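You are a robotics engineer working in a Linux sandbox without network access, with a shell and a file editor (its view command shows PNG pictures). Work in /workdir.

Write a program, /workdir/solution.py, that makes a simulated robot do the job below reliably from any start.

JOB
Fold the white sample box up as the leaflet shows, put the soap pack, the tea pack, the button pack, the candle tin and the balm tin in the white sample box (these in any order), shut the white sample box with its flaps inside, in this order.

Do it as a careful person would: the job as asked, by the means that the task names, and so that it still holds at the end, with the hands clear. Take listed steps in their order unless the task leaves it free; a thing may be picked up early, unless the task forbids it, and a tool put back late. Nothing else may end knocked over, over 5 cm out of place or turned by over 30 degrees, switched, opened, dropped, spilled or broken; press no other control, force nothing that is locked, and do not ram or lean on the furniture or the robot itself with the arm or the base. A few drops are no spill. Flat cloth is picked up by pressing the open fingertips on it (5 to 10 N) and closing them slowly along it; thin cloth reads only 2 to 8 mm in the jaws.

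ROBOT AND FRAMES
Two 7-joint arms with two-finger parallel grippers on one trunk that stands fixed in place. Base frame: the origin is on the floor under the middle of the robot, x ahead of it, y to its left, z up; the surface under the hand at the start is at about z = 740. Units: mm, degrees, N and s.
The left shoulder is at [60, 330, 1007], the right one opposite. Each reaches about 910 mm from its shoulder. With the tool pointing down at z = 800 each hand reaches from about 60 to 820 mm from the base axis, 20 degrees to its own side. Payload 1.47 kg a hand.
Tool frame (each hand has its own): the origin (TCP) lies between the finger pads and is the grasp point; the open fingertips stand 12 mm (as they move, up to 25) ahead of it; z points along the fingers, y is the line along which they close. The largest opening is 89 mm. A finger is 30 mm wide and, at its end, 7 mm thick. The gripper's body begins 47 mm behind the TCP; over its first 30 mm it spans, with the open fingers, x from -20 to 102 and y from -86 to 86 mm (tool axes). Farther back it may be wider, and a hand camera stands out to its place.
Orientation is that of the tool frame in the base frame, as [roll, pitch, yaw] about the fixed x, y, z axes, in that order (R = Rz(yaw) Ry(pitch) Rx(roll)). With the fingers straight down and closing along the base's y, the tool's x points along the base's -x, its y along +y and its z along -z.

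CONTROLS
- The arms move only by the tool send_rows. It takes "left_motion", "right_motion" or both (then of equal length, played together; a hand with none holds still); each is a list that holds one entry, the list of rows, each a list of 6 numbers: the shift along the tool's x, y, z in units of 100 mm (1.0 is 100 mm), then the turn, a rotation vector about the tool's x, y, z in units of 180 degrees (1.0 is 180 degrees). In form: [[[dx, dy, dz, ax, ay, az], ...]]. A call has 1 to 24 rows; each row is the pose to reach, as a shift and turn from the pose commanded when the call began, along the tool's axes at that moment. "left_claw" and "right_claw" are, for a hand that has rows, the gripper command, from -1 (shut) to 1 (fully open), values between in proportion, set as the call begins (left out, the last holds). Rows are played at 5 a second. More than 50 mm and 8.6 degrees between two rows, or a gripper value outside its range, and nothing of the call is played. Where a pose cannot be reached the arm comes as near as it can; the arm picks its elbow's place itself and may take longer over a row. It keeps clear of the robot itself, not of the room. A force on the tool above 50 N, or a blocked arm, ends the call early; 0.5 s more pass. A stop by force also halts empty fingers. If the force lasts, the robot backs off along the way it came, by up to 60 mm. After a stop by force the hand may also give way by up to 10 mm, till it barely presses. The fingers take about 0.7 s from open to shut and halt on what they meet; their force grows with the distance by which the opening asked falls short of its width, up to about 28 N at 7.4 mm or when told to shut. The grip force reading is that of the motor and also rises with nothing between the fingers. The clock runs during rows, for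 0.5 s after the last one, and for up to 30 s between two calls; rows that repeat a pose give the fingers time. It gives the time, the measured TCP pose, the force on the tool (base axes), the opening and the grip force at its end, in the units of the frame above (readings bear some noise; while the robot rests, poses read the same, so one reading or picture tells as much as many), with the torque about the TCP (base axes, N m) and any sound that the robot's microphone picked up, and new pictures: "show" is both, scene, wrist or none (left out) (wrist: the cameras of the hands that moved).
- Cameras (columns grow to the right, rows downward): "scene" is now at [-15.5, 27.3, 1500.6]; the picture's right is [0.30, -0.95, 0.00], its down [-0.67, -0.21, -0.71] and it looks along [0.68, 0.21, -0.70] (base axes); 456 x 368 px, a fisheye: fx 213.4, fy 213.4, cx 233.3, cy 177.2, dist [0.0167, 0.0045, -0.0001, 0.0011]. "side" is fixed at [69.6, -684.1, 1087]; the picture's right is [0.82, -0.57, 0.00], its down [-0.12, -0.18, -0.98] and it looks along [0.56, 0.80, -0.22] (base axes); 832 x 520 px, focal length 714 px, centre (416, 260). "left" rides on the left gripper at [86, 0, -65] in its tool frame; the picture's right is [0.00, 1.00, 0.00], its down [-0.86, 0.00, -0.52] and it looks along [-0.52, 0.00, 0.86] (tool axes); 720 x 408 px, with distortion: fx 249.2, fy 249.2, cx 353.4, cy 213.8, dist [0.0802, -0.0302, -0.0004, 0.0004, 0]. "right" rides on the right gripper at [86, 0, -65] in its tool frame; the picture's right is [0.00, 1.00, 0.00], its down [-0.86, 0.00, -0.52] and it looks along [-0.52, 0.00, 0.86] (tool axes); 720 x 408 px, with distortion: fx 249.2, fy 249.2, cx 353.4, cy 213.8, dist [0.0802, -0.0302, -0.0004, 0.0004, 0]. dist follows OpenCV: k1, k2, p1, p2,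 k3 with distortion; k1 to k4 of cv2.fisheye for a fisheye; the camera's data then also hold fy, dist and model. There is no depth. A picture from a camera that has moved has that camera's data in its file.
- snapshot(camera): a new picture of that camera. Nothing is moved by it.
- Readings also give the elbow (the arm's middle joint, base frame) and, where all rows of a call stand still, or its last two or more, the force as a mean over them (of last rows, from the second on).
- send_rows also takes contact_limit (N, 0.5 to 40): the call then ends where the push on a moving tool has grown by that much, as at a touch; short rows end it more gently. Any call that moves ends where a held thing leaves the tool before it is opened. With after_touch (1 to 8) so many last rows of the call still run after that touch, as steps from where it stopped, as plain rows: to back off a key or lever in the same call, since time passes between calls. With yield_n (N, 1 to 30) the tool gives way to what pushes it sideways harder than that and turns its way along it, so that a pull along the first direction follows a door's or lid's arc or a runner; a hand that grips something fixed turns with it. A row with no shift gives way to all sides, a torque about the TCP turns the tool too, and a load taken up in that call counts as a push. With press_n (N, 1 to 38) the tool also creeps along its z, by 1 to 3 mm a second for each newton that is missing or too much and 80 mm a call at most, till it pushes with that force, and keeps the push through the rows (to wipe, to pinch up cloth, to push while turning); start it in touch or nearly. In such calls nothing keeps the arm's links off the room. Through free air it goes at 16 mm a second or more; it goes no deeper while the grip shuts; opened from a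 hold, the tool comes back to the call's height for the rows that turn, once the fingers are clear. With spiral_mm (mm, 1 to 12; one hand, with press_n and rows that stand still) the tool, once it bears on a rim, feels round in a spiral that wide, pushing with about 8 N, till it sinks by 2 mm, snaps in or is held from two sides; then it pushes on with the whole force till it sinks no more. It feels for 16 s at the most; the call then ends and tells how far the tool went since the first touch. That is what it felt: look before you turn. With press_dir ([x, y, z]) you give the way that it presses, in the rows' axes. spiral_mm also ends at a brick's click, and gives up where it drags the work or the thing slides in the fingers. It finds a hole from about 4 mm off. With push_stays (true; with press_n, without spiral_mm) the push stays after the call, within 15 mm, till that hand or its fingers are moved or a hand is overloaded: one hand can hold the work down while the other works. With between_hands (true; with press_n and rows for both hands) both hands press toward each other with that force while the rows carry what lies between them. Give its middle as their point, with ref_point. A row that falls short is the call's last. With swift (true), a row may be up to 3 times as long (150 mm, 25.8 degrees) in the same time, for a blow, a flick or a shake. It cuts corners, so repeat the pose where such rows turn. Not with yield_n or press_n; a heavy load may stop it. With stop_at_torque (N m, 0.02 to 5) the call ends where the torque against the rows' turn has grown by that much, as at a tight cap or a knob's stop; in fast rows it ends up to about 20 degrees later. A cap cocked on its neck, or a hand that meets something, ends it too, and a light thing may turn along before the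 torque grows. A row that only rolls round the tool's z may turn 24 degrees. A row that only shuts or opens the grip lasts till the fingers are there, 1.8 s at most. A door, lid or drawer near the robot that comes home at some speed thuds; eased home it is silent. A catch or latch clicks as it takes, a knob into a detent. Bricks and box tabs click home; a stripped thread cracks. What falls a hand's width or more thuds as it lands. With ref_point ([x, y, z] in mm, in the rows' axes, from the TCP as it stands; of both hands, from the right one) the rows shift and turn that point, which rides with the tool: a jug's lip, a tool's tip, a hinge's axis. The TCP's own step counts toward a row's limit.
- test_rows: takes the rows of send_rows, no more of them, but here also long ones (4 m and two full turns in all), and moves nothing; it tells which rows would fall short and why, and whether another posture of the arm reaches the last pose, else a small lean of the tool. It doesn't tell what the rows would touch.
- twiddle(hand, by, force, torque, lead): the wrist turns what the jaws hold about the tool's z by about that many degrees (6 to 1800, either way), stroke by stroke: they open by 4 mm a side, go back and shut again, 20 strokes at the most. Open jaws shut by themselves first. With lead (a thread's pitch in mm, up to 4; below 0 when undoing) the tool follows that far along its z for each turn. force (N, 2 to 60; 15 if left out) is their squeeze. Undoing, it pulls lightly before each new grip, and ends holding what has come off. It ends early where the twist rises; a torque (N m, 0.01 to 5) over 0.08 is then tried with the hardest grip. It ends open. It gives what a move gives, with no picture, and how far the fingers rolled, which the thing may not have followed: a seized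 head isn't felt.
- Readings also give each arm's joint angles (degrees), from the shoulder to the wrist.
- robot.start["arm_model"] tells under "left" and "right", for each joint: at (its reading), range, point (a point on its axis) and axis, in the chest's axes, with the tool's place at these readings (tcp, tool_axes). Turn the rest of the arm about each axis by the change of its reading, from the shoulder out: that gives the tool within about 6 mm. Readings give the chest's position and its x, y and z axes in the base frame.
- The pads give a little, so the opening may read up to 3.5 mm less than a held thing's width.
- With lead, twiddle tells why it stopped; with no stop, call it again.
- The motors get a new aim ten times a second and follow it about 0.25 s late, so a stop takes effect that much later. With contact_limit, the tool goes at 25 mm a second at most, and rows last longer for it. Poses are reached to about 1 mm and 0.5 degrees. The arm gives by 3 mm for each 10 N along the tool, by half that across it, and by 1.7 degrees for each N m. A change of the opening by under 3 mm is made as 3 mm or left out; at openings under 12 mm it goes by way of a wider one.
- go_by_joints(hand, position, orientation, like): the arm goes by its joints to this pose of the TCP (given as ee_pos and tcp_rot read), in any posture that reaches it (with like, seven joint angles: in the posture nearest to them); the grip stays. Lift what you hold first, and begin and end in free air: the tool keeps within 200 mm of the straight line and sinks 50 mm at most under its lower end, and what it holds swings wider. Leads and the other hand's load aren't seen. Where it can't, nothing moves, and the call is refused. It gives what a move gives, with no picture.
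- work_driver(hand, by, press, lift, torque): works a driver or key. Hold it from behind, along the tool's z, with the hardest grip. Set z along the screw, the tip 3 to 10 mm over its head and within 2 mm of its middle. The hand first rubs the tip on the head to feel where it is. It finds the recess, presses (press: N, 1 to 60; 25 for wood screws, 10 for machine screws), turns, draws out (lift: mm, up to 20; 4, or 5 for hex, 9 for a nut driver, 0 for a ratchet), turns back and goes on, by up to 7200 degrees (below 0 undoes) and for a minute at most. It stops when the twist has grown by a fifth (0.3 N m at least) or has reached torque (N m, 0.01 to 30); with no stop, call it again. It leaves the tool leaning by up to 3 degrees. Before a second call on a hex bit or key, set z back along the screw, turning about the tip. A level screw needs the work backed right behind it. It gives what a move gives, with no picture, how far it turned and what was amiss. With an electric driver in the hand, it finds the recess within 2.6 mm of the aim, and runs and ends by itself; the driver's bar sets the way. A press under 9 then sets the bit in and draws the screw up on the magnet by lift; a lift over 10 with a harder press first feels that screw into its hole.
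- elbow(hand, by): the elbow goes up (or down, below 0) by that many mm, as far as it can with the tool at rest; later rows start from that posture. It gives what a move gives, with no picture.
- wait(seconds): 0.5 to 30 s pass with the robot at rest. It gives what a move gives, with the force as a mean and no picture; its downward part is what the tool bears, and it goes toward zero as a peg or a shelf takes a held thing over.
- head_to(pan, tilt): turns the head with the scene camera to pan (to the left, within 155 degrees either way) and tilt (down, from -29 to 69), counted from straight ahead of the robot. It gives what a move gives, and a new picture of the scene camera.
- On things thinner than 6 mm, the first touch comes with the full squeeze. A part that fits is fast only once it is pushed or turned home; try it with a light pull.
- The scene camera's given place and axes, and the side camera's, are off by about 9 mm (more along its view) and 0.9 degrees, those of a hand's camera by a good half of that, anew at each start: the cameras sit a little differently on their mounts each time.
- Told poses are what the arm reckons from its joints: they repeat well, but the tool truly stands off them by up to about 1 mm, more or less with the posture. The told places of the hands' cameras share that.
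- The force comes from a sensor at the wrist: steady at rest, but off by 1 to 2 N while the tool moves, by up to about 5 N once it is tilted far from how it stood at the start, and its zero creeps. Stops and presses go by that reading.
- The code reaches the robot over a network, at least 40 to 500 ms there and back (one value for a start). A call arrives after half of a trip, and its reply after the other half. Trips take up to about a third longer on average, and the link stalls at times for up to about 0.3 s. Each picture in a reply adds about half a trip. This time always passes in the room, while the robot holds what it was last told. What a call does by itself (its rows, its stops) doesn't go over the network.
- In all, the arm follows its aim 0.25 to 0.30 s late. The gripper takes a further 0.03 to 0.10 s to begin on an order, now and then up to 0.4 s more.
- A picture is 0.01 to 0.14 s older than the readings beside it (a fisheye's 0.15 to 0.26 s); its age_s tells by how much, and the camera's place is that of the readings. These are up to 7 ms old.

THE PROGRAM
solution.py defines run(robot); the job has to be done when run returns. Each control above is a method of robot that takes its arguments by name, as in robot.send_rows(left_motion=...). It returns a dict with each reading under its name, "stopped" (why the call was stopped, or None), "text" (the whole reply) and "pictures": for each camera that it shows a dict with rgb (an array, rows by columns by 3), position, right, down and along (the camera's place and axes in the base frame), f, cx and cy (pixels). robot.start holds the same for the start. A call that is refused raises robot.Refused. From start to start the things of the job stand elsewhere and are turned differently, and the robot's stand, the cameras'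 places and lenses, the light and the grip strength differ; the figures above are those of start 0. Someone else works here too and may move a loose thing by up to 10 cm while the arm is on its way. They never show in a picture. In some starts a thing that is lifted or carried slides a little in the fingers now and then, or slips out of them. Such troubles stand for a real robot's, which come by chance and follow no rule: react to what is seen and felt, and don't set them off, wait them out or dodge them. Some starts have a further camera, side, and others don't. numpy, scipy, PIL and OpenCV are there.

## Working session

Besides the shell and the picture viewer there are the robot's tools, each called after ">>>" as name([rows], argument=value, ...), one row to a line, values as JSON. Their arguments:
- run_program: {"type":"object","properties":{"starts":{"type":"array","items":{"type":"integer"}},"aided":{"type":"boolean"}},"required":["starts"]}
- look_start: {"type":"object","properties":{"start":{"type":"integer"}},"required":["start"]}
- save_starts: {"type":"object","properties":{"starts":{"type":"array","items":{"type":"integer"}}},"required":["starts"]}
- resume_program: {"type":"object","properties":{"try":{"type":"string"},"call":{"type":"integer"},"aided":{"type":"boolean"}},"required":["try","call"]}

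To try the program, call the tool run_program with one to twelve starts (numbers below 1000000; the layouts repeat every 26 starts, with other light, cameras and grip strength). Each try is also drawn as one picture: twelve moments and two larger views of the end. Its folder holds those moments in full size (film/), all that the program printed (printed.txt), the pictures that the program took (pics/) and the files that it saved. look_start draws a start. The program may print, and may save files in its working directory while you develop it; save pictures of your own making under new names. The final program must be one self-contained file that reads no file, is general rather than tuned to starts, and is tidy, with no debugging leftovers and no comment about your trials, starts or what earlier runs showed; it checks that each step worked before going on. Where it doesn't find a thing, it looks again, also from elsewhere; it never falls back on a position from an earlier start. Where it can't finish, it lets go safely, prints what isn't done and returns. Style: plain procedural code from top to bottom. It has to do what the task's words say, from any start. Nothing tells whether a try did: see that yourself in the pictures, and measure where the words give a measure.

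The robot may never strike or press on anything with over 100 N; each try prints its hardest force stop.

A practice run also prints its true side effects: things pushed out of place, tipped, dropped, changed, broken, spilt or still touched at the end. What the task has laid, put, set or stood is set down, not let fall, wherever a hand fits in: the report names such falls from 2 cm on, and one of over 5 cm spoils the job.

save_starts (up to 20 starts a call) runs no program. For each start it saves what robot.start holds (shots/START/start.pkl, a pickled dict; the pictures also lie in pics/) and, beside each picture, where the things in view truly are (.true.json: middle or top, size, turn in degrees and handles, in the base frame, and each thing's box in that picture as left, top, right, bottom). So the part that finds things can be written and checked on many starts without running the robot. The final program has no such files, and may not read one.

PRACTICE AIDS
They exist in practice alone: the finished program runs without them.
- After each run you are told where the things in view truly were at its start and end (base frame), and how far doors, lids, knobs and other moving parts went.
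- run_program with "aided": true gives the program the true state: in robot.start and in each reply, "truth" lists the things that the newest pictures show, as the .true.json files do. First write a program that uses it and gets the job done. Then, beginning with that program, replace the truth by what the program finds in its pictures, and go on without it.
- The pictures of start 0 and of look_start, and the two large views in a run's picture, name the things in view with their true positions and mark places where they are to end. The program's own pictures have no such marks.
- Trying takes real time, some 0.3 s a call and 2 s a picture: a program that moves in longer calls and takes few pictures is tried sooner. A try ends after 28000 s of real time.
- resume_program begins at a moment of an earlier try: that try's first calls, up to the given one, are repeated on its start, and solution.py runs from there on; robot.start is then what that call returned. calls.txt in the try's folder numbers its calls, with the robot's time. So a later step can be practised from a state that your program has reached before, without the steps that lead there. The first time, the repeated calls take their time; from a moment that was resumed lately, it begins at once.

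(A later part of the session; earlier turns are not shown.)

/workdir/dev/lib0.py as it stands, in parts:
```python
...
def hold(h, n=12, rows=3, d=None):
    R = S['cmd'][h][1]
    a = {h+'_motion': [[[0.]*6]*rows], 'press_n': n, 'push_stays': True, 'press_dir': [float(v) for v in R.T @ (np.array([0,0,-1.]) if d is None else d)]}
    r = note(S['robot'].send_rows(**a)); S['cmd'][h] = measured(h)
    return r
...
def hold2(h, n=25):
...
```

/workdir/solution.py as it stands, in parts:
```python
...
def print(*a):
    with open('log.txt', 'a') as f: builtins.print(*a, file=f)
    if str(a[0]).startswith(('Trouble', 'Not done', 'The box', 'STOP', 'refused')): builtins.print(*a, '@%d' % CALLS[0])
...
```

```bash
cd /workdir/runs; sed -n '/== fold_lid_flaps/,$p' 091_start99/log.txt | cut -c1-200; for f in 088_start*/log.txt; do echo $f; grep -E "^  (caught|edge|plough|up|bent) " $f | cut -c1-150; done
```

```text
== fold_lid_flaps @274 t=576 cpu 21
  good 0.68
  touched l [-148.4  214.2    1.7] F[-3.  2.  5.] 
  leant l [-140.   213.7    2. ] F[-13.   2.   9.] 
  lifted l [-85.2 214.4  37.7] F[-0.  1. -1.] r [ 57.6 214.6   6.4] F[ 1.  4. 28.] 
  good 0.45
  over l [-67.6 215.2  20.8] F[-0.  1. -1.] LW=1
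miss @291 right 5.1 0.2 [-116.  -44.  138.   84.   53.   72.    8.] []
box [ 467.8 -131.6   -0.6] 0.83 err [ 0.8 -2.6  0.4]  @293
  seen ('wing', -1) [-4255. -2292.     0.]
  good 1.08
  touched l [-148.2  214.1    1.8] F[-1.  3.  4.] 
  leant l [-138.   213.7    1.9] F[-15.   1.   9.] 
  lifted l [-114.4  215.6   39.2] F[-8.  3.  5.] r [ 57.1 214.7   6.3] F[ 3.  4. 28.] 
  good 1.11
  over l [-68.9 215.3  20.2] F[-3.  1.  1.] LW=150
miss @308 right 5.4 0.1 [-115.  -44.  137.   86.   54.   72.    7.] []
box [ 465.  -135.4   -1.3] 0.91 err [ 1.  -2.4  0.7] LW=89 @310
  seen ('wing', -1) [    0. -1874. -5216.]
  good 0.66
  touched r [148.1 215.7   1. ] F[-1. -1.  4.] 
  leant r [141.2 212.9   1.4] F[13.  1.  0.] 
  lifted r [117.6 213.3  39.3] F[ 5. -1.  2.] l [-54.7 213.6   3.8] F[-2.  7. 34.] 
gap 123 @321
  good 0.66
  over r [ 67.6 215.1  20.4] F[ 2. -1.  2.] RW=152
gap 123 @324
miss @325 left 4.8 0.2 [ 114.  -32.  -88.  142.  -29.   35. -134.] []
box [ 460.2 -138.    -1.8] 0.86 err [ 0.2 -4.   0.2] RW=91 @327
  seen ('wing', 1) [    0. -1446. -3855.]
miss @329 left 4.4 0.2 [ 107.  -35.  -77.  139.  -27.   44. -133.] []
  good 0.77
  touched l [  0.3 339.1   2. ] F[-4.  2.  6.] 
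  leant l [  1.7 334.3   2.1] F[-1. 13.  7.] 
  lifted l [  0.5 312.4  38.4] F[-0.  7.  2.] r [  3.1 148.8   7.1] F[-5. -1. 31.] 
  good 0.41
  over l [  0.4 261.4  25.1] F[1. 2. 1.] FL=147
miss @345 right 8.3 0.3 [-77. -40. 104. 120.  68.  59.  83.] []
box [ 459.  -142.5   -1.8] 0.89 err [-5.  -1.5 -0.8] FL=87 @347
  seen flap [    0. -2919. -7804.]
== raise_back @347 t=748 cpu 23
box [ 462.6 -142.    -1.3] 0.83 err [-1.4 -1.  -0.3]  @350
gap 121 @357
  lifted 3.2 l [ -0.5 168.  180.1] F[ 1.  3. -1.] r [  0.2 -22.1   8.4] F[-1.  1.  9.] 
gap 121 @359
  seen back [     0.  -2953.  -6722. -13068.]
back 16
  upright l [ -1.6  77.9 166.8] F[-0.  2. -1.] r [  0.5 -22.4   8.4] F[0. 0. 9.] IW=89 LID=8 FL=83
box [ 461.5 -143.2   -1.3] 0.86 err [-2.5 -2.2 -0.3]  @374
  seen back [ -202.     0. -1137. -2096.  -431. -1276. -2330.]
back 36
== pack @374 t=815 cpu 23
box [ 461.6 -143.    -1.3] 0.85 err [-2.4 -2.  -0.3]  @377
candle [ 685.3 -400.6   -3.7] 0.99 err [-0.7 -0.6  0. ] right -89 0 45 @381
held 44.9 -0.26
  way [ 555.4 -338.9] [ 425.6 -277.2] 30
  set down 5.12 [0.7 0.4 0.5]
  set down 7.92 [0.5 0.1 0.6]
box [ 462.2 -144.    -1.4] 0.88 err [-1.8 -3.  -0.4] LID=0 @393
candle [ 429.5 -102.1   18.5] 0.70 err [0.5 1.9 0. ] @395
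balm t [ 465.  -400.1   -3.8] 0.80 err [-1.  -1.1  0. ] right -87 0 45 @399
held 44.9 0.14
  way [ 478.4 -339.9] [ 491.8 -279.8] 8
  set down 5.07 [0.3 0.7 0.8]
  set down 8.07 [0.3 0.1 0.8]
box [ 462.2 -143.8   -1.4] 0.87 err [-1.8 -2.8 -0.4]  @411
balm t [ 496.6 -103.9  -10.6] 0.70 err [-0.4  1.1  0. ] @413
soap p [ 368.5 -398.6  147. ] 0.91 err [ 0.5 -0.6 -0. ] right -32 0 40 @417
held 40.0 1.17
  way [ 395.2 -338.3] [ 422.  -277.9] 8
  set down 5.82 [0.2 0.3 0.9]
  set down 8.89 [-0.2  0.4  1.8]
box [ 462.2 -143.6   -1.5] 0.88 err [-1.8 -2.6 -0.5]  @429
soap p [ 423.9 -164.8   88.1] 0.77 err [-1.1  0.2 -0.9] @431
tea pa [ 570.5 -397.1   89.1] 1.00 err [-0.5 -2.1 -0.9] right -88 0 44 @435
held 0.0 0.04
tea pa [ 572.5 -495.1   89.1] 1.00 err [ 11.5 -27.1   1.1] located 3 @449
tea pa [ 560.7 -468.7   88.9] 0.99 err [-0.3 -0.7  0.9] right -91 0 44 @453
held 43.2 0.34
  way [ 527.2 -374.1] [ 493.7 -279.5] 8
  set down 5.42 [0.8 0.7 0.5]
  set down 8.39 [0.6 0.1 0.4]
box [ 463.4 -143.8   -1.6] 0.86 err [-1.6 -2.8 -0.6] BW=42 FL=85 @465
tea pa [ 497.1 -168.1   85.2] 0.68 err [-0.9 -3.1 -2.8] @467
button [ 691.9 -303.1   46.5] 0.85 err [ 2.9 -0.1 -0.5] right 45 0 36 @479
held 35.5 -0.41
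  way [ 575.3 -290.9] [ 458.7 -278.7] 8
  set down 4.81 [-0.   0.3  1. ]
  set down 7.66 [0.4 0.1 0.6]
box [ 463.6 -143.8   -1.5] 0.84 err [-2.4 -2.8 -0.5]  @491
button [ 456.4 -168.8  177.1] 0.52 err [-1.6 -3.8 -0.9] @493
candle [ 430.4 -102.9    7.2] 0.62 err [-0.6  0.1  0. ] @495
balm t [ 497.2 -106.9   17.2] 0.57 err [-0.8 -1.9  0. ] @497
soap p [ 410.8 -164.9   88.3] 0.45 err [-0.2 -0.9  0.3] @499
tea pa [ 518.7 -169.2   86.7] 0.52 err [ 0.7 -3.2 -1.3] @501
button [ 456.5 -168.6   -2.6] 0.49 err [-1.5 -3.6 -0.6] @503
== shut @503 t=1031 cpu 30
  lid 52 l [ -2.4  33.8 101. ] F[-1.  2.  1.] r [  0.2 -80.2  53.3] F[-0. -1.  9.] WT=90 LID=54
  lid 65 l [-1.9 24.7 86.6] F[-1.  3.  0.] r [  -0.9 -113.9   78.9] F[0. 0. 0.] BW=90 LID=67
gap 124 @516
  pushed l [-1.9 24.9 87. ] F[-1.  3.  1.] r [  0.3 -73.3  79.6] F[-0. -1. -0.] FL=104
gap 123 @518
  lid 75 l [-2.1 20.4 74.8] F[-1.  3.  2.] r [  0.3 -77.4  65.1] F[ 0. -1. -0.] LID=77 FL=101
gap 125 @520
  down l [-2.6 16.7 56.1] F[-3.  4.  7.] LID=92 FL=88
  seen lid [ -1113.      0.  -3359. -17222. -31058.]
  down l [-2.1 16.6 55.9] F[-3.  2.  5.] BW=88 LID=94
  seen lid [     0.  -1104.  -9242. -22945. -36196.]
box [ 463.6 -143.8   -1.5] 2.00 err [-3.4 -1.8 -0.5] LID=89 FL=90 @540
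== end @540 t=1159 cpu 31
The box is folded, packed and shut.
088_start82/log.txt
  caught r [  -0.1 -201.2    0.9] F[ -2. -12.  10.] l [-0.9 30.1  8.1] F[-3. -1. 29.] 
  edge r [  -0.9 -164.6   51.5] F[ 0. -3.  2.] l [-0.  32.4  8. ] F[-3.  1. 30.] FW=2 WT=52 IW=14
  plough r [   1.1 -157.7   42.2] F[-1. -1. -1.] l [ 0.1 32.4  8. ] F[-4.  1. 30.] FW=12 WT=44 IW=9
  up r [  1.1 -91.3  88.4] F[ 0. -2.  2.] l [ 0.2 32.4  8.1] F[-3.  1. 30.] FW=60 WT=47
  bent r [  1.2 -47.8  58.5] F[-0. -1.  5.] l [ 0.2 32.4  8.1] F[-3.  1. 30.] FW=79 WT=89 IW=11
088_start83/log.txt
  caught r [   0.5 -201.1    0. ] F[ -1. -11.   9.] l [ 0.5 31.5  8.1] F[-1. -2. 27.] 
  edge r [  -0.7 -160.8   50.5] F[-0. -3.  2.] l [ 0.9 35.   8.2] F[-2.  2. 29.] FW=7 WT=44 IW=21
  plough r [   0.4 -157.2   42.7] F[ 0. -1.  0.] l [ 0.9 35.   8.2] F[-2.  2. 29.] FW=14 WT=35 IW=14
  up r [  0.2 -90.2  88.4] F[ 0. -1.  2.] l [ 0.9 35.   8.2] F[-2.  2. 29.] FW=62 WT=37 IW=16
  bent r [  0.2 -46.3  59.8] F[-2.  0.  9.] l [ 1.1 35.   8.2] F[-2.  1. 28.] LF=90 RF=90 FW=90 WT=68
088_start84/log.txt
  caught r [   0.5 -199.9    0.6] F[ -3. -11.  10.] l [-0.1 31.3  6.9] F[-2. -2. 28.] 
  edge r [   0.6 -160.6   51.3] F[ 1. -3.  2.] l [ 0.7 34.9  6.7] F[-2.  1. 29.] FW=4 WT=50 IW=17
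  plough r [  -0.4 -158.3   42.4] F[-1. -1. -1.] l [ 0.7 34.9  6.7] F[-2.  1. 29.] FW=12 WT=39 IW=10
  up r [ -0.  -91.3  87.6] F[ 1. -1.  0.] l [ 0.7 34.9  6.7] F[-2.  1. 29.] FW=60 WT=43 IW=12
  bent r [ -0.1 -46.5  58.6] F[-1. -0.  6.] l [ 0.8 34.9  6.7] F[-2.  1. 28.] FW=80 WT=86
088_start85/log.txt
  caught r [   1.2 -200.4    0.3] F[  0. -11.   5.] l [-0.2 30.5  8.3] F[-4. -2. 29.] 
  edge r [   0.7 -160.7   52. ] F[ 0. -3.  2.] l [ 0.5 33.1  8.1] F[-3.  1. 30.] FW=5 WT=52 IW=16
  plough r [  -0.1 -156.6   42.1] F[ 1. -2. -1.] l [ 0.6 33.1  8.1] F[-4.  2. 30.] FW=13 WT=41 IW=10
  up r [ -0.4 -90.3  88.2] F[-1. -2.  1.] l [ 0.6 33.1  8.1] F[-3.  1. 30.] FW=60 WT=45
  bent r [  0.1 -46.8  58.8] F[-1. -1.  6.] l [ 0.8 33.1  8.1] F[-3.  1. 29.] FW=78 WT=86 IW=13
088_start86/log.txt
  caught r [  -0.1 -201.     0.1] F[ -1. -12.   8.] l [ 0.6 31.   7.4] F[-2. -2. 27.] 
  edge r [  -0.4 -165.1   51.5] F[-1. -5.  3.] l [ 1.2 34.3  7.1] F[-2.  1. 28.] WT=53 IW=14
  plough r [  -0.4 -157.7   42.1] F[-1. -1. -2.] l [ 1.3 34.3  7.1] F[-2.  1. 28.] FW=12 WT=44 IW=8
  up r [ -0.4 -91.9  88.1] F[ 0. -2. -0.] l [ 1.3 34.3  7.1] F[-2.  1. 28.] FW=60 WT=46
  bent r [ -0.4 -48.4  58.3] F[-1. -1.  5.] l [ 1.4 34.3  7.1] F[-2.  1. 28.] LS=88 FW=76 WT=90 IW=11
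088_start87/log.txt
  caught r [   0.5 -201.2    0.2] F[ -1. -12.   9.] l [-0.7 30.4  7.5] F[-3. -2. 28.] 
  edge r [   1.1 -163.9   51.8] F[-1. -5.  6.] l [-0.  33.8  7.6] F[-3.  2. 29.] WT=52 IW=17
  plough r [   0.1 -156.9   42.2] F[-1. -1. -1.] l [ 0.1 33.8  7.6] F[-3.  2. 29.] FW=12 WT=42 IW=11
  up r [ -0.2 -91.1  88.2] F[ 0. -0.  1.] l [ 0.2 33.7  7.6] F[-3.  2. 29.] FW=60 WT=44 IW=12
  bent r [  0.3 -46.9  58.3] F[-1. -1.  6.] l [ 0.2 33.7  7.6] F[-3.  1. 28.] FW=78 WT=85 IW=14
088_start88/log.txt
  caught r [  -0.1 -201.     0.3] F[ -2. -12.   6.] l [ 0.6 30.1  7.9] F[-4. -0. 30.] 
  edge r [   0.1 -163.1   53.2] F[-1. -4.  5.] l [ 0.9 31.4  8.1] F[-4.  1. 30.] WT=56 IW=16
  plough r [  -0.5 -157.6   42.3] F[ 1. -1. -0.] l [ 0.9 31.4  8.1] F[-3.  0. 30.] FW=12 WT=45 IW=9
  up r [ -0.7 -91.2  88.5] F[ 1. -2.  1.] l [ 1.  31.4  8.1] F[-3. -0. 30.] FW=60 WT=47
  bent r [ -0.2 -47.5  58.6] F[-1. -1.  6.] l [ 1.  31.4  8.1] F[-3. -0. 29.] FW=79 WT=87 IW=12
088_start89/log.txt
  caught r [   0.  -201.2   -0.2] F[ -1. -12.   8.] l [ 0.4 31.3  6.4] F[-2. -3. 28.] 
  edge r [  -0.3 -163.    52.1] F[-0. -5.  5.] l [ 0.9 34.5  6.2] F[-2.  0. 28.] WT=54 IW=16
  plough r [  -0.  -157.9   41.7] F[-3. -1.  1.] l [ 1.1 34.5  6.2] F[-2.  0. 28.] FW=12 WT=42 IW=9
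  up r [ -0.7 -91.4  87.6] F[-3. -1.  3.] l [ 1.1 34.5  6.2] F[-2.  0. 28.] FW=60 WT=45
  bent r [ -0.5 -47.6  58.3] F[-1. -1.  6.] l [ 1.  34.5  6.2] F[-2.  0. 28.] FW=79 WT=86 IW=12
088_start90/log.txt
  caught r [   0.8 -200.2    0.1] F[ -2. -11.   9.] l [-0.4 30.8  7.8] F[-2. -3. 27.] 
  edge r [  -0.1 -160.3   50.8] F[-0. -3.  1.] l [ 0.1 34.4  7.6] F[-3.  2. 28.] FW=6 WT=51 IW=15
  plough r [   0.3 -157.9   42.5] F[ 1. -1. -1.] l [ 0.2 34.4  7.6] F[-3.  2. 28.] FW=13 WT=40 IW=10
  up r [ -0.2 -90.4  88.3] F[-1. -1.  0.] l [ 0.2 34.4  7.6] F[-2.  2. 28.] FW=61 WT=43
  bent r [  0.4 -47.3  58. ] F[-1. -1.  6.] l [ 0.2 34.4  7.6] F[-2.  2. 28.] FW=78 WT=87 IW=12
088_start91/log.txt
  caught r [  -0.8 -199.9   -0.3] F[ -1. -11.   7.] l [ 0.9 30.7  7.6] F[-1. -1. 28.] 
  edge r [  -0.7 -162.5   51.5] F[ 0. -4.  4.] l [ 1.5 33.2  7.6] F[-2.  2. 29.] WT=53 IW=17
  plough r [   0.8 -157.5   42.4] F[-1. -2. -1.] l [ 1.5 33.2  7.6] F[-2.  2. 29.] FW=12 WT=42 IW=11
  up r [  0.4 -91.6  88.6] F[-0. -3. -0.] l [ 1.6 33.2  7.6] F[-2.  2. 29.] FW=58 WT=45
  bent r [  0.5 -48.6  58.1] F[-0. -2.  5.] l [ 1.6 33.2  7.6] F[-2.  2. 28.] FW=74 WT=87 IW=14
088_start92/log.txt
  caught r [  -0.  -200.5    0.1] F[ -2. -13.   8.] l [ 0.1 31.4  8.9] F[-4. -1. 29.] 
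  edge r [   0.2 -163.9   51.2] F[-1. -4.  2.] l [ 0.7 33.4  8.9] F[-4.  2. 30.] FW=2 WT=51 IW=17
  plough r [  -0.2 -157.2   42.3] F[-0. -1. -1.] l [ 0.8 33.4  8.9] F[-4.  2. 30.] FW=13 WT=42 IW=11
  up r [ -0.4 -91.1  87.9] F[-0. -2.  0.] l [ 0.9 33.4  8.9] F[-3.  2. 30.] FW=62
  bent r [  0.2 -47.   57.7] F[-2. -1.  6.] l [ 0.9 33.3  8.9] F[-3.  2. 29.] FW=80 WT=86 IW=14
088_start93/log.txt
  caught r [  -0.6 -200.5   -0.2] F[ -1. -11.   6.] l [-0.5 32.2  6.7] F[-3. -0. 29.] 
  edge r [  -0.6 -165.    53. ] F[-3. -7.  8.] l [-0.1 34.4  6.6] F[-3.  2. 29.] WT=53 IW=15
  plough r [  -0.5 -157.2   43.1] F[-1. -2. -1.] l [-0.  34.5  6.5] F[-3.  2. 30.] FW=13 WT=44 IW=9
  up r [ -0.8 -91.7  88.3] F[-0. -2.  0.] l [ 0.1 34.5  6.5] F[-3.  2. 30.] FW=60 WT=46
  bent r [ -0.6 -47.4  58.5] F[-2. -2.  6.] l [ 0.1 34.5  6.5] F[-3.  2. 29.] FW=77 WT=88 IW=11
```

```bash
mkdir -p /workdir/dev/x; cat > /workdir/dev/x/hold.py <<'EOF'
import numpy as np
HOLD = %s
def show(robot, label):
    r = robot.snapshot(camera='right')
    t = r.get('truth') or []
    if isinstance(t, dict): t = t.get('things', [])
    print(label, r['time_s'], {x['name'][17:]: x['now'] for x in t if 'now' in x and any(k in x['name'] for k in ('lid', 'back wall', 'side', 'inner', 'front wall'))}, r['left_force'])
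def run(robot):
    show(robot, 'start')
    for s in HOLD:
        r = robot.wait(seconds=s); print(r['left_force'])
    show(robot, 'held')
    robot.send_rows(left_motion=[[[0, 0, -0.15 * i, 0, 0, 0] for i in range(1, 8)]])
    for s in (1, 5, 10, 30, 30):
        robot.wait(seconds=s); show(robot, 'free')
EOF
cd /workdir; python3 - <<'EOF'
s=open('/workdir/dev/x/hold.py').read() % '[20]'
open('/workdir/solution.py','w').write(s)
EOF
```

```text
(no output)
```

>>> resume_program(try="090_start99", call=464, aided=true)

```text
start 99: the program crashed; ended at 980 s after 1 calls; force stops 0; side effects: sample box lid is still touched; picture: runs/092_start99/film.png
truly, at the start (base frame, mm): white sample box middle [454.0, 133.0, 741.0], turned 20.0 degrees; soap pack middle [844.0, -119.0, 749.0], turned -5.0 degrees; white sample box inside top [453.0, 135.0, 743.0], turned 20.0 degrees; tea pack middle [633.0, -15.0, 749.0], turned -52.0 degrees; button pack middle [807.0, 49.0, 748.0], turned 71.0 degrees; candle tin middle [589.0, -104.0, 749.0], turned 157.0 degrees; balm tin middle [720.0, 42.0, 749.0], turned -170.0 degrees; white sample box right back ear middle [524.0, 269.0, 741.0], turned to 0.0 degrees (shut 90.0, open 0.0); white sample box right side middle [560.0, 173.0, 741.0], turned to -0.0 degrees (shut 90.0, open 0.0); white sample box back wall middle [418.0, 230.0, 741.0], turned to -0.0 degrees (shut 90.0, open 0.0); white sample box right lid wing middle [479.0, 361.0, 741.0], turned to 0.0 degrees (shut 90.0, open 0.0); white sample box right front ear middle [596.0, 76.0, 741.0], turned to -0.0 degrees (shut 90.0, open 0.0); white sample box lid middle [384.0, 322.0, 741.0], turned to 0.0 degrees (shut 90.0, open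 0.0); white sample box front wall middle [490.0, 37.0, 741.0], turned to -0.0 degrees (shut 90.0, open 0.0); white sample box inner wall middle [510.0, -19.0, 741.0], turned to -0.0 degrees (shut 90.0, open 0.0); white sample box wall top middle [500.0, 9.0, 741.0], turned to -0.0 degrees (shut 90.0, open 0.0)
truly, at the end (base frame, mm): white sample box middle [467.0, -138.0, 741.0], turned 0.0 degrees; soap pack middle [410.0, -161.0, 752.0], turned -92.0 degrees; white sample box inside top [467.0, -136.0, 743.0], turned 0.0 degrees; tea pack middle [520.0, -161.0, 752.0], turned -91.0 degrees; button pack middle [460.0, -163.0, 751.0], turned -2.0 degrees; candle tin middle [434.0, -102.0, 752.0], turned 125.0 degrees; balm tin middle [499.0, -103.0, 752.0], turned 153.0 degrees; white sample box lid middle [467.0, -134.0, 794.0], turned to 89.5 degrees (shut 90.0, open 0.0); white sample box back wall middle [468.0, -62.0, 768.0], turned to 90.5 degrees (shut 90.0, open 0.0); white sample box left back ear middle [410.0, -65.0, 768.0], turned to 91.0 degrees (shut 90.0, open 0.0); white sample box wall top middle [467.0, -212.0, 795.0], turned to 89.5 degrees (shut 90.0, open 0.0); white sample box lid flap middle [467.0, -205.0, 772.0], turned to 90.8 degrees (shut 90.0, open 0.0); white sample box left side middle [380.0, -138.0, 768.0], turned to 89.2 degrees (shut 90.0, open 0.0); white sample box right back ear middle [525.0, -65.0, 768.0], turned to 90.1 degrees (shut 90.0, open 0.0); white sample box right lid wing middle [549.0, -137.0, 774.0], turned to 91.0 degrees (shut 90.0, open 0.0); white sample box left lid wing middle [366.0, -137.0, 801.0], turned to -17.5 degrees (shut 90.0, open 0.0)
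truly, parts that move: white sample box right back ear turns from 90 (shut) to 0 (open) degrees: 0 at the start, -18.5 to 148.7 on the way, 90.1 at the end; white sample box right side turns from 90 (shut) to 0 (open) degrees: -0 at the start, -0 to 142.9 on the way, 89.2 at the end; white sample box back wall turns from 90 (shut) to 0 (open) degrees: -0 at the start, -0.2 to 90.5 on the way, 90.5 at the end; white sample box right lid wing turns from 90 (shut) to 0 (open) degrees: 0 at the start, 0 to 153 on the way, 91 at the end; white sample box right front ear turns from 90 (shut) to 0 (open) degrees: -0 at the start, -18.5 to 148.3 on the way, 89.6 at the end; white sample box lid turns from 90 (shut) to 0 (open) degrees: 0 at the start, -0.4 to 89.5 on the way, 89.5 at the end; white sample box front wall turns from 90 (shut) to 0 (open) degrees: -0 at the start, -0.1 to 90 on the way, 89.5 at the end; white sample box inner wall turns from 90 (shut) to 0 (open) degrees: -0 at the start, -0 to 109.4 on the way, 89.7 at the end
Traceback (most recent call last):
  File "solution.py", line 9, in run
    show(robot, 'start')
    ~~~~^^^^^^^^^^^^^^^^
  File "solution.py", line 7, in show
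    print(label, r['time_s'], {x['name'][17:]: x['now'] for x in t if 'now' in x and any(k in x['name'] for k in ('lid', 'back wall', 'side', 'inner', 'front wall'))}, r['left_force'])
                 ~^^^^^^^^^^
KeyError: 'time_s'
```

```bash
cd /workdir/runs; ls 090_start99/pics | grep png | tr '\n' ' '; cat ../dev/mont.py; python3 ../dev/mont.py 090_start99 505 525 526 535 536 555; ls 090_start99/film
```

```text
000_left.png 000_right.png 000_scene.png 000_side.png 001_left.png 002_right.png 009_right.png 010_scene.png 019_left.png 020_right.png 021_scene.png 022_scene.png 027_right.png 041_right.png 056_right.png 071_right.png 086_right.png 098_right.png 111_left.png 121_left.png 124_left.png 126_left.png 129_left.png 134_right.png 137_right.png 139_right.png 147_left.png 148_right.png 166_right.png 167_left.png 184_left.png 185_right.png 202_left.png 203_right.png 217_left.png 218_right.png 231_left.png 232_right.png 246_left.png 247_right.png 252_left.png 253_right.png 293_right.png 294_left.png 303_right.png 304_left.png 322_left.png 323_right.png 339_right.png 340_left.png 360_left.png 361_right.png 363_right.png 364_left.png 376_left.png 378_right.png 388_right.png 391_right.png 396_right.png 408_right.png 410_right.png 414_right.png 427_right.png 429_right.png 433_right.png 446_right.png 448_right.png 452_right.png 464_right.png 466_right.png 479_right.png 491_right.png 493_right.png 495_right.png 497_right.png 499_right.png 501_right.png 503_right.png 505_right.png 525_left.png 526_right.png 535_left.png 536_right.png 554_left.png 555_right.png import sys; sys.path.insert(0,'/workdir/dev')
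from tools import *
import glob
run=sys.argv[1]; names=sys.argv[2:]; ims=[]
for n in names:
    f=glob.glob('/workdir/runs/%s*/pics/%s*.png'%(run,n))[0]; im=np.ascontiguousarray(bright(cv2.imread(f)[:,:,::-1]))
    im=cv2.resize(im,(540,306),interpolation=cv2.INTER_AREA); cv2.putText(im,f.split('/')[-1][:-4],(3,14),0,0.5,(255,255,0),1); ims.append(im)
while len(ims)%3 and len(ims)>2: ims.append(ims[0]*0)
save('m',np.vstack([np.hstack(ims[i:i+3]) for i in range(0,len(ims),3)]))
00_0s.png
01_29s.png
02_73s.png
03_107s.png
04_173s.png
05_246s.png
06_384s.png
07_534s.png
08_658s.png
09_769s.png
10_948s.png
11_1090s.png
```

View /workdir/v/m.png

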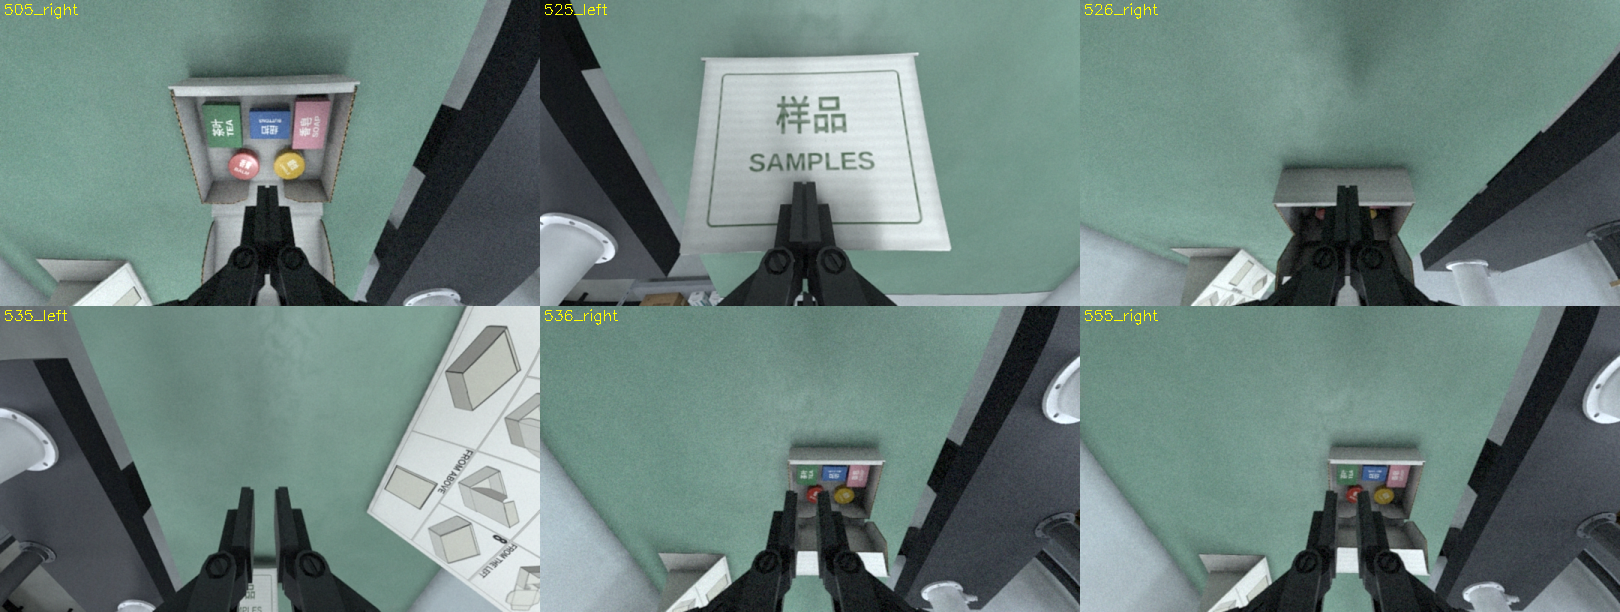

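```bash
cd /workdir; sed -n 515,541p runs/091_start99/calls.txt; sed -i "s/r\['time_s'\], //; s/, r\['left_force'\])$/)/" dev/x/hold.py; python3 - <<'EOF'
s=open('/workdir/dev/x/hold.py').read() % '[20]'
open('/workdir/solution.py','w').write(s)
EOF
cat solution.py
```

```text
515 1056.0 s snapshot
516 1058.5 s send_rows
517 1058.8 s snapshot
518 1060.7 s send_rows
519 1061.0 s snapshot
520 1063.7 s send_rows
521 1066.0 s send_rows
522 1066.2 s snapshot
523 1087.1 s wait
524 1089.5 s send_rows
525 1100.3 s wait
526 1100.6 s snapshot
527 1101.0 s snapshot
528 1106.2 s send_rows
529 1106.5 s snapshot
530 1137.4 s wait
531 1139.8 s send_rows
532 1150.6 s wait
533 1150.8 s snapshot
534 1151.3 s snapshot
535 1152.8 s send_rows
536 1155.8 s go_by_joints
537 1157.1 s send_rows
538 1158.6 s go_by_joints
539 1158.9 s snapshot
540 1159.3 s snapshot
import numpy as np
HOLD = [20]
def show(robot, label):
    r = robot.snapshot(camera='right')
    t = r.get('truth') or []
    if isinstance(t, dict): t = t.get('things', [])
    print(label, {x['name'][17:]: x['now'] for x in t if 'now' in x and any(k in x['name'] for k in ('lid', 'back wall', 'side', 'inner', 'front wall'))})
def run(robot):
    show(robot, 'start')
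    for s in HOLD:
        r = robot.wait(seconds=s); print(r['left_force'])
    show(robot, 'held')
    robot.send_rows(left_motion=[[[0, 0, -0.15 * i, 0, 0, 0] for i in range(1, 8)]])
    for s in (1, 5, 10, 30, 30):
        robot.wait(seconds=s); show(robot, 'free')
```

>>> resume_program(try="091_start99", call=522, aided=true)

```text
start 99: the program ran to its end; ended at 1172 s after 14 calls; force stops 0; side effects: none; picture: runs/093_start99/film.png
truly, at the start (base frame, mm): white sample box middle [454.0, 133.0, 741.0], turned 20.0 degrees; soap pack middle [844.0, -119.0, 749.0], turned -5.0 degrees; white sample box inside top [453.0, 135.0, 743.0], turned 20.0 degrees; tea pack middle [633.0, -15.0, 749.0], turned -52.0 degrees; button pack middle [807.0, 49.0, 748.0], turned 71.0 degrees; candle tin middle [589.0, -104.0, 749.0], turned 157.0 degrees; balm tin middle [720.0, 42.0, 749.0], turned -170.0 degrees; white sample box right back ear middle [524.0, 269.0, 741.0], turned to 0.0 degrees (shut 90.0, open 0.0); white sample box right side middle [560.0, 173.0, 741.0], turned to -0.0 degrees (shut 90.0, open 0.0); white sample box back wall middle [418.0, 230.0, 741.0], turned to -0.0 degrees (shut 90.0, open 0.0); white sample box right lid wing middle [479.0, 361.0, 741.0], turned to 0.0 degrees (shut 90.0, open 0.0); white sample box right front ear middle [596.0, 76.0, 741.0], turned to -0.0 degrees (shut 90.0, open 0.0); white sample box lid middle [384.0, 322.0, 741.0], turned to 0.0 degrees (shut 90.0, open 0.0); white sample box front wall middle [490.0, 37.0, 741.0], turned to -0.0 degrees (shut 90.0, open 0.0); white sample box inner wall middle [510.0, -19.0, 741.0], turned to -0.0 degrees (shut 90.0, open 0.0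); white sample box wall top middle [500.0, 9.0, 741.0], turned to -0.0 degrees (shut 90.0, open 0.0)
truly, at the end (base frame, mm): white sample box middle [467.0, -142.0, 741.0], turned -1.0 degrees; soap pack middle [412.0, -165.0, 752.0], turned -92.0 degrees; white sample box inside top [467.0, -141.0, 743.0], turned -1.0 degrees; tea pack middle [519.0, -167.0, 752.0], turned -92.0 degrees; button pack middle [459.0, -167.0, 751.0], turned -2.0 degrees; candle tin middle [432.0, -105.0, 752.0], turned 124.0 degrees; balm tin middle [500.0, -106.0, 752.0], turned 146.0 degrees; white sample box lid middle [467.0, -134.0, 806.0], turned to 84.0 degrees (shut 90.0, open 0.0); white sample box wall top middle [466.0, -216.0, 795.0], turned to 90.3 degrees (shut 90.0, open 0.0); white sample box lid flap middle [466.0, -207.0, 795.0], turned to 92.6 degrees (shut 90.0, open 0.0); white sample box front wall middle [466.0, -219.0, 768.0], turned to 89.5 degrees (shut 90.0, open 0.0); white sample box inner wall middle [466.0, -212.0, 768.0], turned to 88.9 degrees (shut 90.0, open 0.0); white sample box left lid wing middle [384.0, -139.0, 786.0], turned to 88.7 degrees (shut 90.0, open 0.0); white sample box left front ear middle [409.0, -215.0, 767.0], turned to 89.6 degrees (shut 90.0, open 0.0); white sample box right lid wing middle [549.0, -141.0, 786.0], turned to 91.0 degrees (shut 90.0, open 0.0); white sample box right front ear middle [523.0, -217.0, 768.0], turned to 89.6 degrees (shut 90.0, open 0.0)
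truly, parts that move: white sample box right back ear turns from 90 (shut) to 0 (open) degrees: 0 at the start, -27.5 to 153.4 on the way, 90 at the end; white sample box right side turns from 90 (shut) to 0 (open) degrees: -0 at the start, -0 to 146.1 on the way, 89.2 at the end; white sample box back wall turns from 90 (shut) to 0 (open) degrees: -0 at the start, -0.2 to 90.5 on the way, 90.5 at the end; white sample box right lid wing turns from 90 (shut) to 0 (open) degrees: 0 at the start, 0 to 152.8 on the way, 91 at the end; white sample box right front ear turns from 90 (shut) to 0 (open) degrees: -0 at the start, -27.6 to 149.6 on the way, 89.6 at the end; white sample box lid turns from 90 (shut) to 0 (open) degrees: 0 at the start, -0.3 to 92.2 on the way, 84 at the end; white sample box front wall turns from 90 (shut) to 0 (open) degrees: -0 at the start, -0 to 90.5 on the way, 89.5 at the end; white sample box inner wall turns from 90 (shut) to 0 (open) degrees: -0 at the start, -0 to 108.8 on the way, 88.9 at the end
start {'lid': 92.2, 'back wall': 90.5, 'left lid wing': 88.7, 'left side': 91.1, 'lid flap': 88.3, 'inner wall': 88.9}
[-1.5, 1.8, 5.9]
held {'lid': 92.2, 'back wall': 90.5, 'left lid wing': 88.7, 'left side': 91.1, 'lid flap': 88.1, 'inner wall': 88.9}
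free {'lid': 84.0, 'lid flap': 92.6, 'front wall': 89.5, 'inner wall': 88.9, 'left lid wing': 88.7, 'right lid wing': 91.0}
free {'lid': 84.0, 'lid flap': 92.6, 'front wall': 89.5, 'inner wall': 88.9, 'left lid wing': 88.7, 'right lid wing': 91.0}
free {'lid': 84.0, 'lid flap': 92.6, 'front wall': 89.5, 'inner wall': 88.9, 'left lid wing': 88.7, 'right lid wing': 91.0}
free {'lid': 84.0, 'lid flap': 92.6, 'front wall': 89.5, 'inner wall': 88.9, 'left lid wing': 88.7, 'right lid wing': 91.0}
free {'lid': 84.0, 'lid flap': 92.6, 'front wall': 89.5, 'inner wall': 88.9, 'left lid wing': 88.7, 'right lid wing': 91.0}
```

```bash
cd /workdir; sed -i "s/for s in (1, 5, 10, 30, 30)/for s in (1, 30)/" dev/x/hold.py; python3 - <<'EOF'
s=open('/workdir/dev/x/hold.py').read() % '[30, 30, 30]'
open('/workdir/solution.py','w').write(s)
EOF
```

```text
(no output)
```

>>> resume_program(try="091_start99", call=522, aided=true)

```text
start 99: the program ran to its end; ended at 1195 s after 10 calls; force stops 0; side effects: none; picture: runs/094_start99/film.png
truly, at the start (base frame, mm): white sample box middle [454.0, 133.0, 741.0], turned 20.0 degrees; soap pack middle [844.0, -119.0, 749.0], turned -5.0 degrees; white sample box inside top [453.0, 135.0, 743.0], turned 20.0 degrees; tea pack middle [633.0, -15.0, 749.0], turned -52.0 degrees; button pack middle [807.0, 49.0, 748.0], turned 71.0 degrees; candle tin middle [589.0, -104.0, 749.0], turned 157.0 degrees; balm tin middle [720.0, 42.0, 749.0], turned -170.0 degrees; white sample box right back ear middle [524.0, 269.0, 741.0], turned to 0.0 degrees (shut 90.0, open 0.0); white sample box right side middle [560.0, 173.0, 741.0], turned to -0.0 degrees (shut 90.0, open 0.0); white sample box back wall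 middle [418.0, 230.0, 741.0], turned to -0.0 degrees (shut 90.0, open 0.0); white sample box right lid wing middle [479.0, 361.0, 741.0], turned to 0.0 degrees (shut 90.0, open 0.0); white sample box right front ear middle [596.0, 76.0, 741.0], turned to -0.0 degrees (shut 90.0, open 0.0); white sample box lid middle [384.0, 322.0, 741.0], turned to 0.0 degrees (shut 90.0, open 0.0); white sample box front wall middle [490.0, 37.0, 741.0], turned to -0.0 degrees (shut 90.0, open 0.0); white sample box inner wall middle [510.0, -19.0, 741.0], turned to -0.0 degrees (shut 90.0, open 0.0); white sample box wall top middle [500.0, 9.0, 741.0], turned to -0.0 degrees (shut 90.0, open 0.0)
truly, at the end (base frame, mm): white sample box middle [467.0, -142.0, 741.0], turned -1.0 degrees; white sample box lid middle [467.0, -133.0, 810.0], turned to 81.2 degrees (shut 90.0, open 0.0); white sample box wall top middle [466.0, -216.0, 795.0], turned to 90.3 degrees (shut 90.0, open 0.0); white sample box lid flap middle [466.0, -206.0, 803.0], turned to 93.3 degrees (shut 90.0, open 0.0); white sample box front wall middle [466.0, -219.0, 768.0], turned to 89.5 degrees (shut 90.0, open 0.0); white sample box left lid wing middle [385.0, -139.0, 791.0], turned to 88.8 degrees (shut 90.0, open 0.0); white sample box inner wall middle [466.0, -212.0, 768.0], turned to 89.0 degrees (shut 90.0, open 0.0); white sample box right lid wing middle [549.0, -142.0, 791.0], turned to 91.0 degrees (shut 90.0, open 0.0); white sample box back wall middle [469.0, -64.0, 768.0], turned to 86.6 degrees (shut 90.0, open 0.0); white sample box left side middle [381.0, -141.0, 768.0], turned to 91.0 degrees (shut 90.0, open 0.0); white sample box right side middle [554.0, -144.0, 768.0], turned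 to 89.5 degrees (shut 90.0, open 0.0)
truly, parts that move: white sample box right back ear turns from 90 (shut) to 0 (open) degrees: 0 at the start, 0 to 0 on the way, 0 at the end; white sample box right side turns from 90 (shut) to 0 (open) degrees: -0 at the start, -0 to 89.5 on the way, 89.5 at the end; white sample box back wall turns from 90 (shut) to 0 (open) degrees: -0 at the start, -0 to 90.5 on the way, 86.6 at the end; white sample box right lid wing turns from 90 (shut) to 0 (open) degrees: 0 at the start, 0 to 91 on the way, 91 at the end; white sample box right front ear turns from 90 (shut) to 0 (open) degrees: -0 at the start, -0 to -0 on the way, -0 at the end; white sample box lid turns from 90 (shut) to 0 (open) degrees: 0 at the start, 0 to 92.2 on the way, 81.2 at the end; white sample box front wall turns from 90 (shut) to 0 (open) degrees: -0 at the start, -0 to 89.5 on the way, 89.5 at the end; white sample box inner wall turns from 90 (shut) to 0 (open) degrees: -0 at the start, -0 to 89 on the way, 89 at the end
start {'lid': 92.2, 'back wall': 90.5, 'left lid wing': 88.7, 'left side': 91.1, 'inner wall': 88.9, 'right lid wing': 91.0, 'front wall': 89.5, 'right side': 89.5}
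[-1.4, 1.7, 5.9]
[-1.0, 1.6, 5.9]
[-1.1, 1.4, 5.9]
held {'lid': 92.2, 'back wall': 90.4, 'left lid wing': 88.6, 'left side': 91.0, 'inner wall': 89.0, 'right lid wing': 91.0, 'front wall': 89.5, 'right side': 89.5}
free {'lid': 81.2, 'lid flap': 93.3, 'front wall': 89.5, 'left lid wing': 88.8, 'inner wall': 89.0, 'right lid wing': 91.0, 'back wall': 86.6, 'left side': 91.0, 'right side': 89.5}
free {'lid': 81.2, 'lid flap': 93.3, 'front wall': 89.5, 'left lid wing': 88.8, 'inner wall': 89.0, 'right lid wing': 91.0, 'back wall': 86.6, 'left side': 91.0, 'right side': 89.5}
```

```bash
cat > /workdir/dev/x/hold2.py <<'EOF'
import numpy as np
BACK, STEP = %s
def show(robot, label):
    r = robot.snapshot(camera='right')
    t = r.get('truth') or []
    if isinstance(t, dict): t = t.get('things', [])
    print(label, {x['name'][17:]: x['now'] for x in t if 'now' in x and any(k in x['name'] for k in ('lid', 'back wall'))})
def run(robot):
    r = robot.wait(seconds=20); print(r['left_force'])
    if BACK:
        r = robot.send_rows(left_motion=[[[BACK / 100 * i / 6, 0, 0, 0, 0, 0] for i in range(1, 7)]]); print(r['left_force'])
    show(robot, 'held')
    for k in range(3):
        r = robot.send_rows(left_motion=[[[0, 0, -STEP / 100 * i, 0, 0, 0] for i in range(1, 7)]]); print(r['left_force'])
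        show(robot, 'up')
    robot.send_rows(left_motion=[[[0, 0, -0.15 * i, 0, 0, 0] for i in range(1, 6)]])
    show(robot, 'free')
EOF
cd /workdir; python3 - <<'EOF'
s=open('/workdir/dev/x/hold2.py').read() % '0, 0.7'
open('/workdir/solution.py','w').write(s)
EOF
```

```text
(no output)
```

>>> resume_program(try="091_start99", call=522, aided=true)

```text
start 99: the program ran to its end; ended at 1097 s after 10 calls; force stops 0; side effects: none; picture: runs/095_start99/film.png
truly, at the start (base frame, mm): white sample box middle [454.0, 133.0, 741.0], turned 20.0 degrees; soap pack middle [844.0, -119.0, 749.0], turned -5.0 degrees; white sample box inside top [453.0, 135.0, 743.0], turned 20.0 degrees; tea pack middle [633.0, -15.0, 749.0], turned -52.0 degrees; button pack middle [807.0, 49.0, 748.0], turned 71.0 degrees; candle tin middle [589.0, -104.0, 749.0], turned 157.0 degrees; balm tin middle [720.0, 42.0, 749.0], turned -170.0 degrees; white sample box right back ear middle [524.0, 269.0, 741.0], turned to 0.0 degrees (shut 90.0, open 0.0); white sample box right side middle [560.0, 173.0, 741.0], turned to -0.0 degrees (shut 90.0, open 0.0); white sample box back wall middle [418.0, 230.0, 741.0], turned to -0.0 degrees (shut 90.0, open 0.0); white sample box right lid wing middle [479.0, 361.0, 741.0], turned to 0.0 degrees (shut 90.0, open 0.0); white sample box right front ear middle [596.0, 76.0, 741.0], turned to -0.0 degrees (shut 90.0, open 0.0); white sample box lid middle [384.0, 322.0, 741.0], turned to 0.0 degrees (shut 90.0, open 0.0); white sample box front wall middle [490.0, 37.0, 741.0], turned to -0.0 degrees (shut 90.0, open 0.0); white sample box inner wall middle [510.0, -19.0, 741.0], turned to -0.0 degrees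 (shut 90.0, open 0.0); white sample box wall top middle [500.0, 9.0, 741.0], turned to -0.0 degrees (shut 90.0, open 0.0)
truly, at the end (base frame, mm): white sample box middle [467.0, -142.0, 741.0], turned -1.0 degrees; white sample box lid middle [467.0, -135.0, 799.0], turned to 89.2 degrees (shut 90.0, open 0.0); white sample box wall top middle [466.0, -216.0, 795.0], turned to 90.3 degrees (shut 90.0, open 0.0); white sample box left lid wing middle [384.0, -138.0, 779.0], turned to 88.7 degrees (shut 90.0, open 0.0); white sample box lid flap middle [466.0, -207.0, 781.0], turned to 89.9 degrees (shut 90.0, open 0.0); white sample box front wall middle [466.0, -219.0, 768.0], turned to 89.5 degrees (shut 90.0, open 0.0); white sample box back wall middle [468.0, -64.0, 768.0], turned to 87.4 degrees (shut 90.0, open 0.0); white sample box inner wall middle [466.0, -212.0, 768.0], turned to 88.9 degrees (shut 90.0, open 0.0); white sample box right lid wing middle [549.0, -141.0, 779.0], turned to 91.0 degrees (shut 90.0, open 0.0); white sample box left side middle [381.0, -141.0, 768.0], turned to 91.1 degrees (shut 90.0, open 0.0); white sample box right side middle [554.0, -144.0, 768.0], turned to 89.5 degrees (shut 90.0, open 0.0)
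truly, parts that move: white sample box right back ear turns from 90 (shut) to 0 (open) degrees: 0 at the start, 0 to 0 on the way, 0 at the end; white sample box right side turns from 90 (shut) to 0 (open) degrees: -0 at the start, -0 to 89.5 on the way, 89.5 at the end; white sample box back wall turns from 90 (shut) to 0 (open) degrees: -0 at the start, -0 to 90.5 on the way, 87.4 at the end; white sample box right lid wing turns from 90 (shut) to 0 (open) degrees: 0 at the start, 0 to 91 on the way, 91 at the end; white sample box right front ear turns from 90 (shut) to 0 (open) degrees: -0 at the start, -0 to -0 on the way, -0 at the end; white sample box lid turns from 90 (shut) to 0 (open) degrees: 0 at the start, 0 to 92.7 on the way, 89.2 at the end; white sample box front wall turns from 90 (shut) to 0 (open) degrees: -0 at the start, -0 to 89.5 on the way, 89.5 at the end; white sample box inner wall turns from 90 (shut) to 0 (open) degrees: -0 at the start, -0 to 88.9 on the way, 88.9 at the end
[-1.7, 2.0, 5.9]
held {'lid': 92.2, 'back wall': 90.5, 'left lid wing': 88.7, 'right lid wing': 91.0}
[-0.5, 1.3, 0.6]
up {'lid': 92.7, 'back wall': 89.7, 'left lid wing': 88.7, 'right lid wing': 91.0}
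[-1.2, 1.7, -0.4]
up {'lid': 90.6, 'back wall': 87.5, 'left lid wing': 88.7, 'lid flap': 88.9, 'right lid wing': 91.0}
[-1.0, 1.7, -0.8]
up {'lid': 89.2, 'back wall': 87.4, 'left lid wing': 88.7, 'lid flap': 89.9, 'right lid wing': 91.0}
free {'lid': 89.2, 'left lid wing': 88.7, 'lid flap': 89.9, 'back wall': 87.4, 'right lid wing': 91.0}
```

```bash
cd /workdir; python3 - <<'EOF'
s=open('/workdir/dev/x/hold2.py').read() % '5, 0.7'
open('/workdir/solution.py','w').write(s)
EOF
```

```text
(no output)
```

>>> resume_program(try="091_start99", call=522, aided=true)

```text
start 99: the program ran to its end; ended at 1099 s after 11 calls; force stops 0; side effects: none; picture: runs/096_start99/film.png
truly, at the start (base frame, mm): white sample box middle [454.0, 133.0, 741.0], turned 20.0 degrees; soap pack middle [844.0, -119.0, 749.0], turned -5.0 degrees; white sample box inside top [453.0, 135.0, 743.0], turned 20.0 degrees; tea pack middle [633.0, -15.0, 749.0], turned -52.0 degrees; button pack middle [807.0, 49.0, 748.0], turned 71.0 degrees; candle tin middle [589.0, -104.0, 749.0], turned 157.0 degrees; balm tin middle [720.0, 42.0, 749.0], turned -170.0 degrees; white sample box right back ear middle [524.0, 269.0, 741.0], turned to 0.0 degrees (shut 90.0, open 0.0); white sample box right side middle [560.0, 173.0, 741.0], turned to -0.0 degrees (shut 90.0, open 0.0); white sample box back wall middle [418.0, 230.0, 741.0], turned to -0.0 degrees (shut 90.0, open 0.0); white sample box right lid wing middle [479.0, 361.0, 741.0], turned to 0.0 degrees (shut 90.0, open 0.0); white sample box right front ear middle [596.0, 76.0, 741.0], turned to -0.0 degrees (shut 90.0, open 0.0); white sample box lid middle [384.0, 322.0, 741.0], turned to 0.0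 degrees (shut 90.0, open 0.0); white sample box front wall middle [490.0, 37.0, 741.0], turned to -0.0 degrees (shut 90.0, open 0.0); white sample box inner wall middle [510.0, -19.0, 741.0], turned to -0.0 degrees (shut 90.0, open 0.0); white sample box wall top middle [500.0, 9.0, 741.0], turned to -0.0 degrees (shut 90.0, open 0.0)
truly, at the end (base frame, mm): white sample box middle [467.0, -141.0, 741.0], turned -1.0 degrees; white sample box lid middle [467.0, -134.0, 797.0], turned to 90.6 degrees (shut 90.0, open 0.0); white sample box wall top middle [466.0, -215.0, 795.0], turned to 90.3 degrees (shut 90.0, open 0.0); white sample box back wall middle [468.0, -64.0, 768.0], turned to 87.5 degrees (shut 90.0, open 0.0); white sample box front wall middle [466.0, -218.0, 768.0], turned to 89.5 degrees (shut 90.0, open 0.0); white sample box left lid wing middle [384.0, -137.0, 777.0], turned to 88.6 degrees (shut 90.0, open 0.0); white sample box lid flap middle [466.0, -207.0, 777.0], turned to 88.9 degrees (shut 90.0, open 0.0); white sample box inner wall middle [466.0, -211.0, 768.0], turned to 88.9 degrees (shut 90.0, open 0.0); white sample box right lid wing middle [549.0, -139.0, 777.0], turned to 91.0 degrees (shut 90.0, open 0.0); white sample box left side middle [381.0, -140.0, 768.0], turned to 91.1 degrees (shut 90.0, open 0.0); white sample box right side middle [553.0, -143.0, 768.0], turned to 89.7 degrees (shut 90.0, open 0.0)
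truly, parts that move: white sample box right back ear turns from 90 (shut) to 0 (open) degrees: 0 at the start, 0 to 0 on the way, 0 at the end; white sample box right side turns from 90 (shut) to 0 (open) degrees: -0 at the start, -0 to 89.7 on the way, 89.7 at the end; white sample box back wall turns from 90 (shut) to 0 (open) degrees: -0 at the start, -0 to 90.5 on the way, 87.5 at the end; white sample box right lid wing turns from 90 (shut) to 0 (open) degrees: 0 at the start, 0 to 91 on the way, 91 at the end; white sample box right front ear turns from 90 (shut) to 0 (open) degrees: -0 at the start, -0 to -0 on the way, -0 at the end; white sample box lid turns from 90 (shut) to 0 (open) degrees: 0 at the start, 0 to 94.7 on the way, 90.6 at the end; white sample box front wall turns from 90 (shut) to 0 (open) degrees: -0 at the start, -0 to 89.5 on the way, 89.5 at the end; white sample box inner wall turns from 90 (shut) to 0 (open) degrees: -0 at the start, -0 to 88.9 on the way, 88.9 at the end
[-1.6, 2.0, 5.8]
[-1.0, -0.5, 5.1]
held {'lid': 94.6, 'back wall': 88.0, 'left lid wing': 88.7, 'right lid wing': 91.0}
[-1.1, 1.0, 0.3]
up {'lid': 94.7, 'back wall': 87.8, 'left lid wing': 88.7, 'right lid wing': 91.0}
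[-0.8, 1.6, -0.1]
up {'lid': 90.9, 'back wall': 87.5, 'left lid wing': 88.6, 'lid flap': 88.6, 'right lid wing': 91.0}
[-1.1, 1.6, -0.5]
up {'lid': 90.6, 'back wall': 87.5, 'left lid wing': 88.6, 'lid flap': 88.9, 'right lid wing': 91.0}
free {'lid': 90.6, 'back wall': 87.5, 'left lid wing': 88.6, 'lid flap': 88.9, 'right lid wing': 91.0}
```

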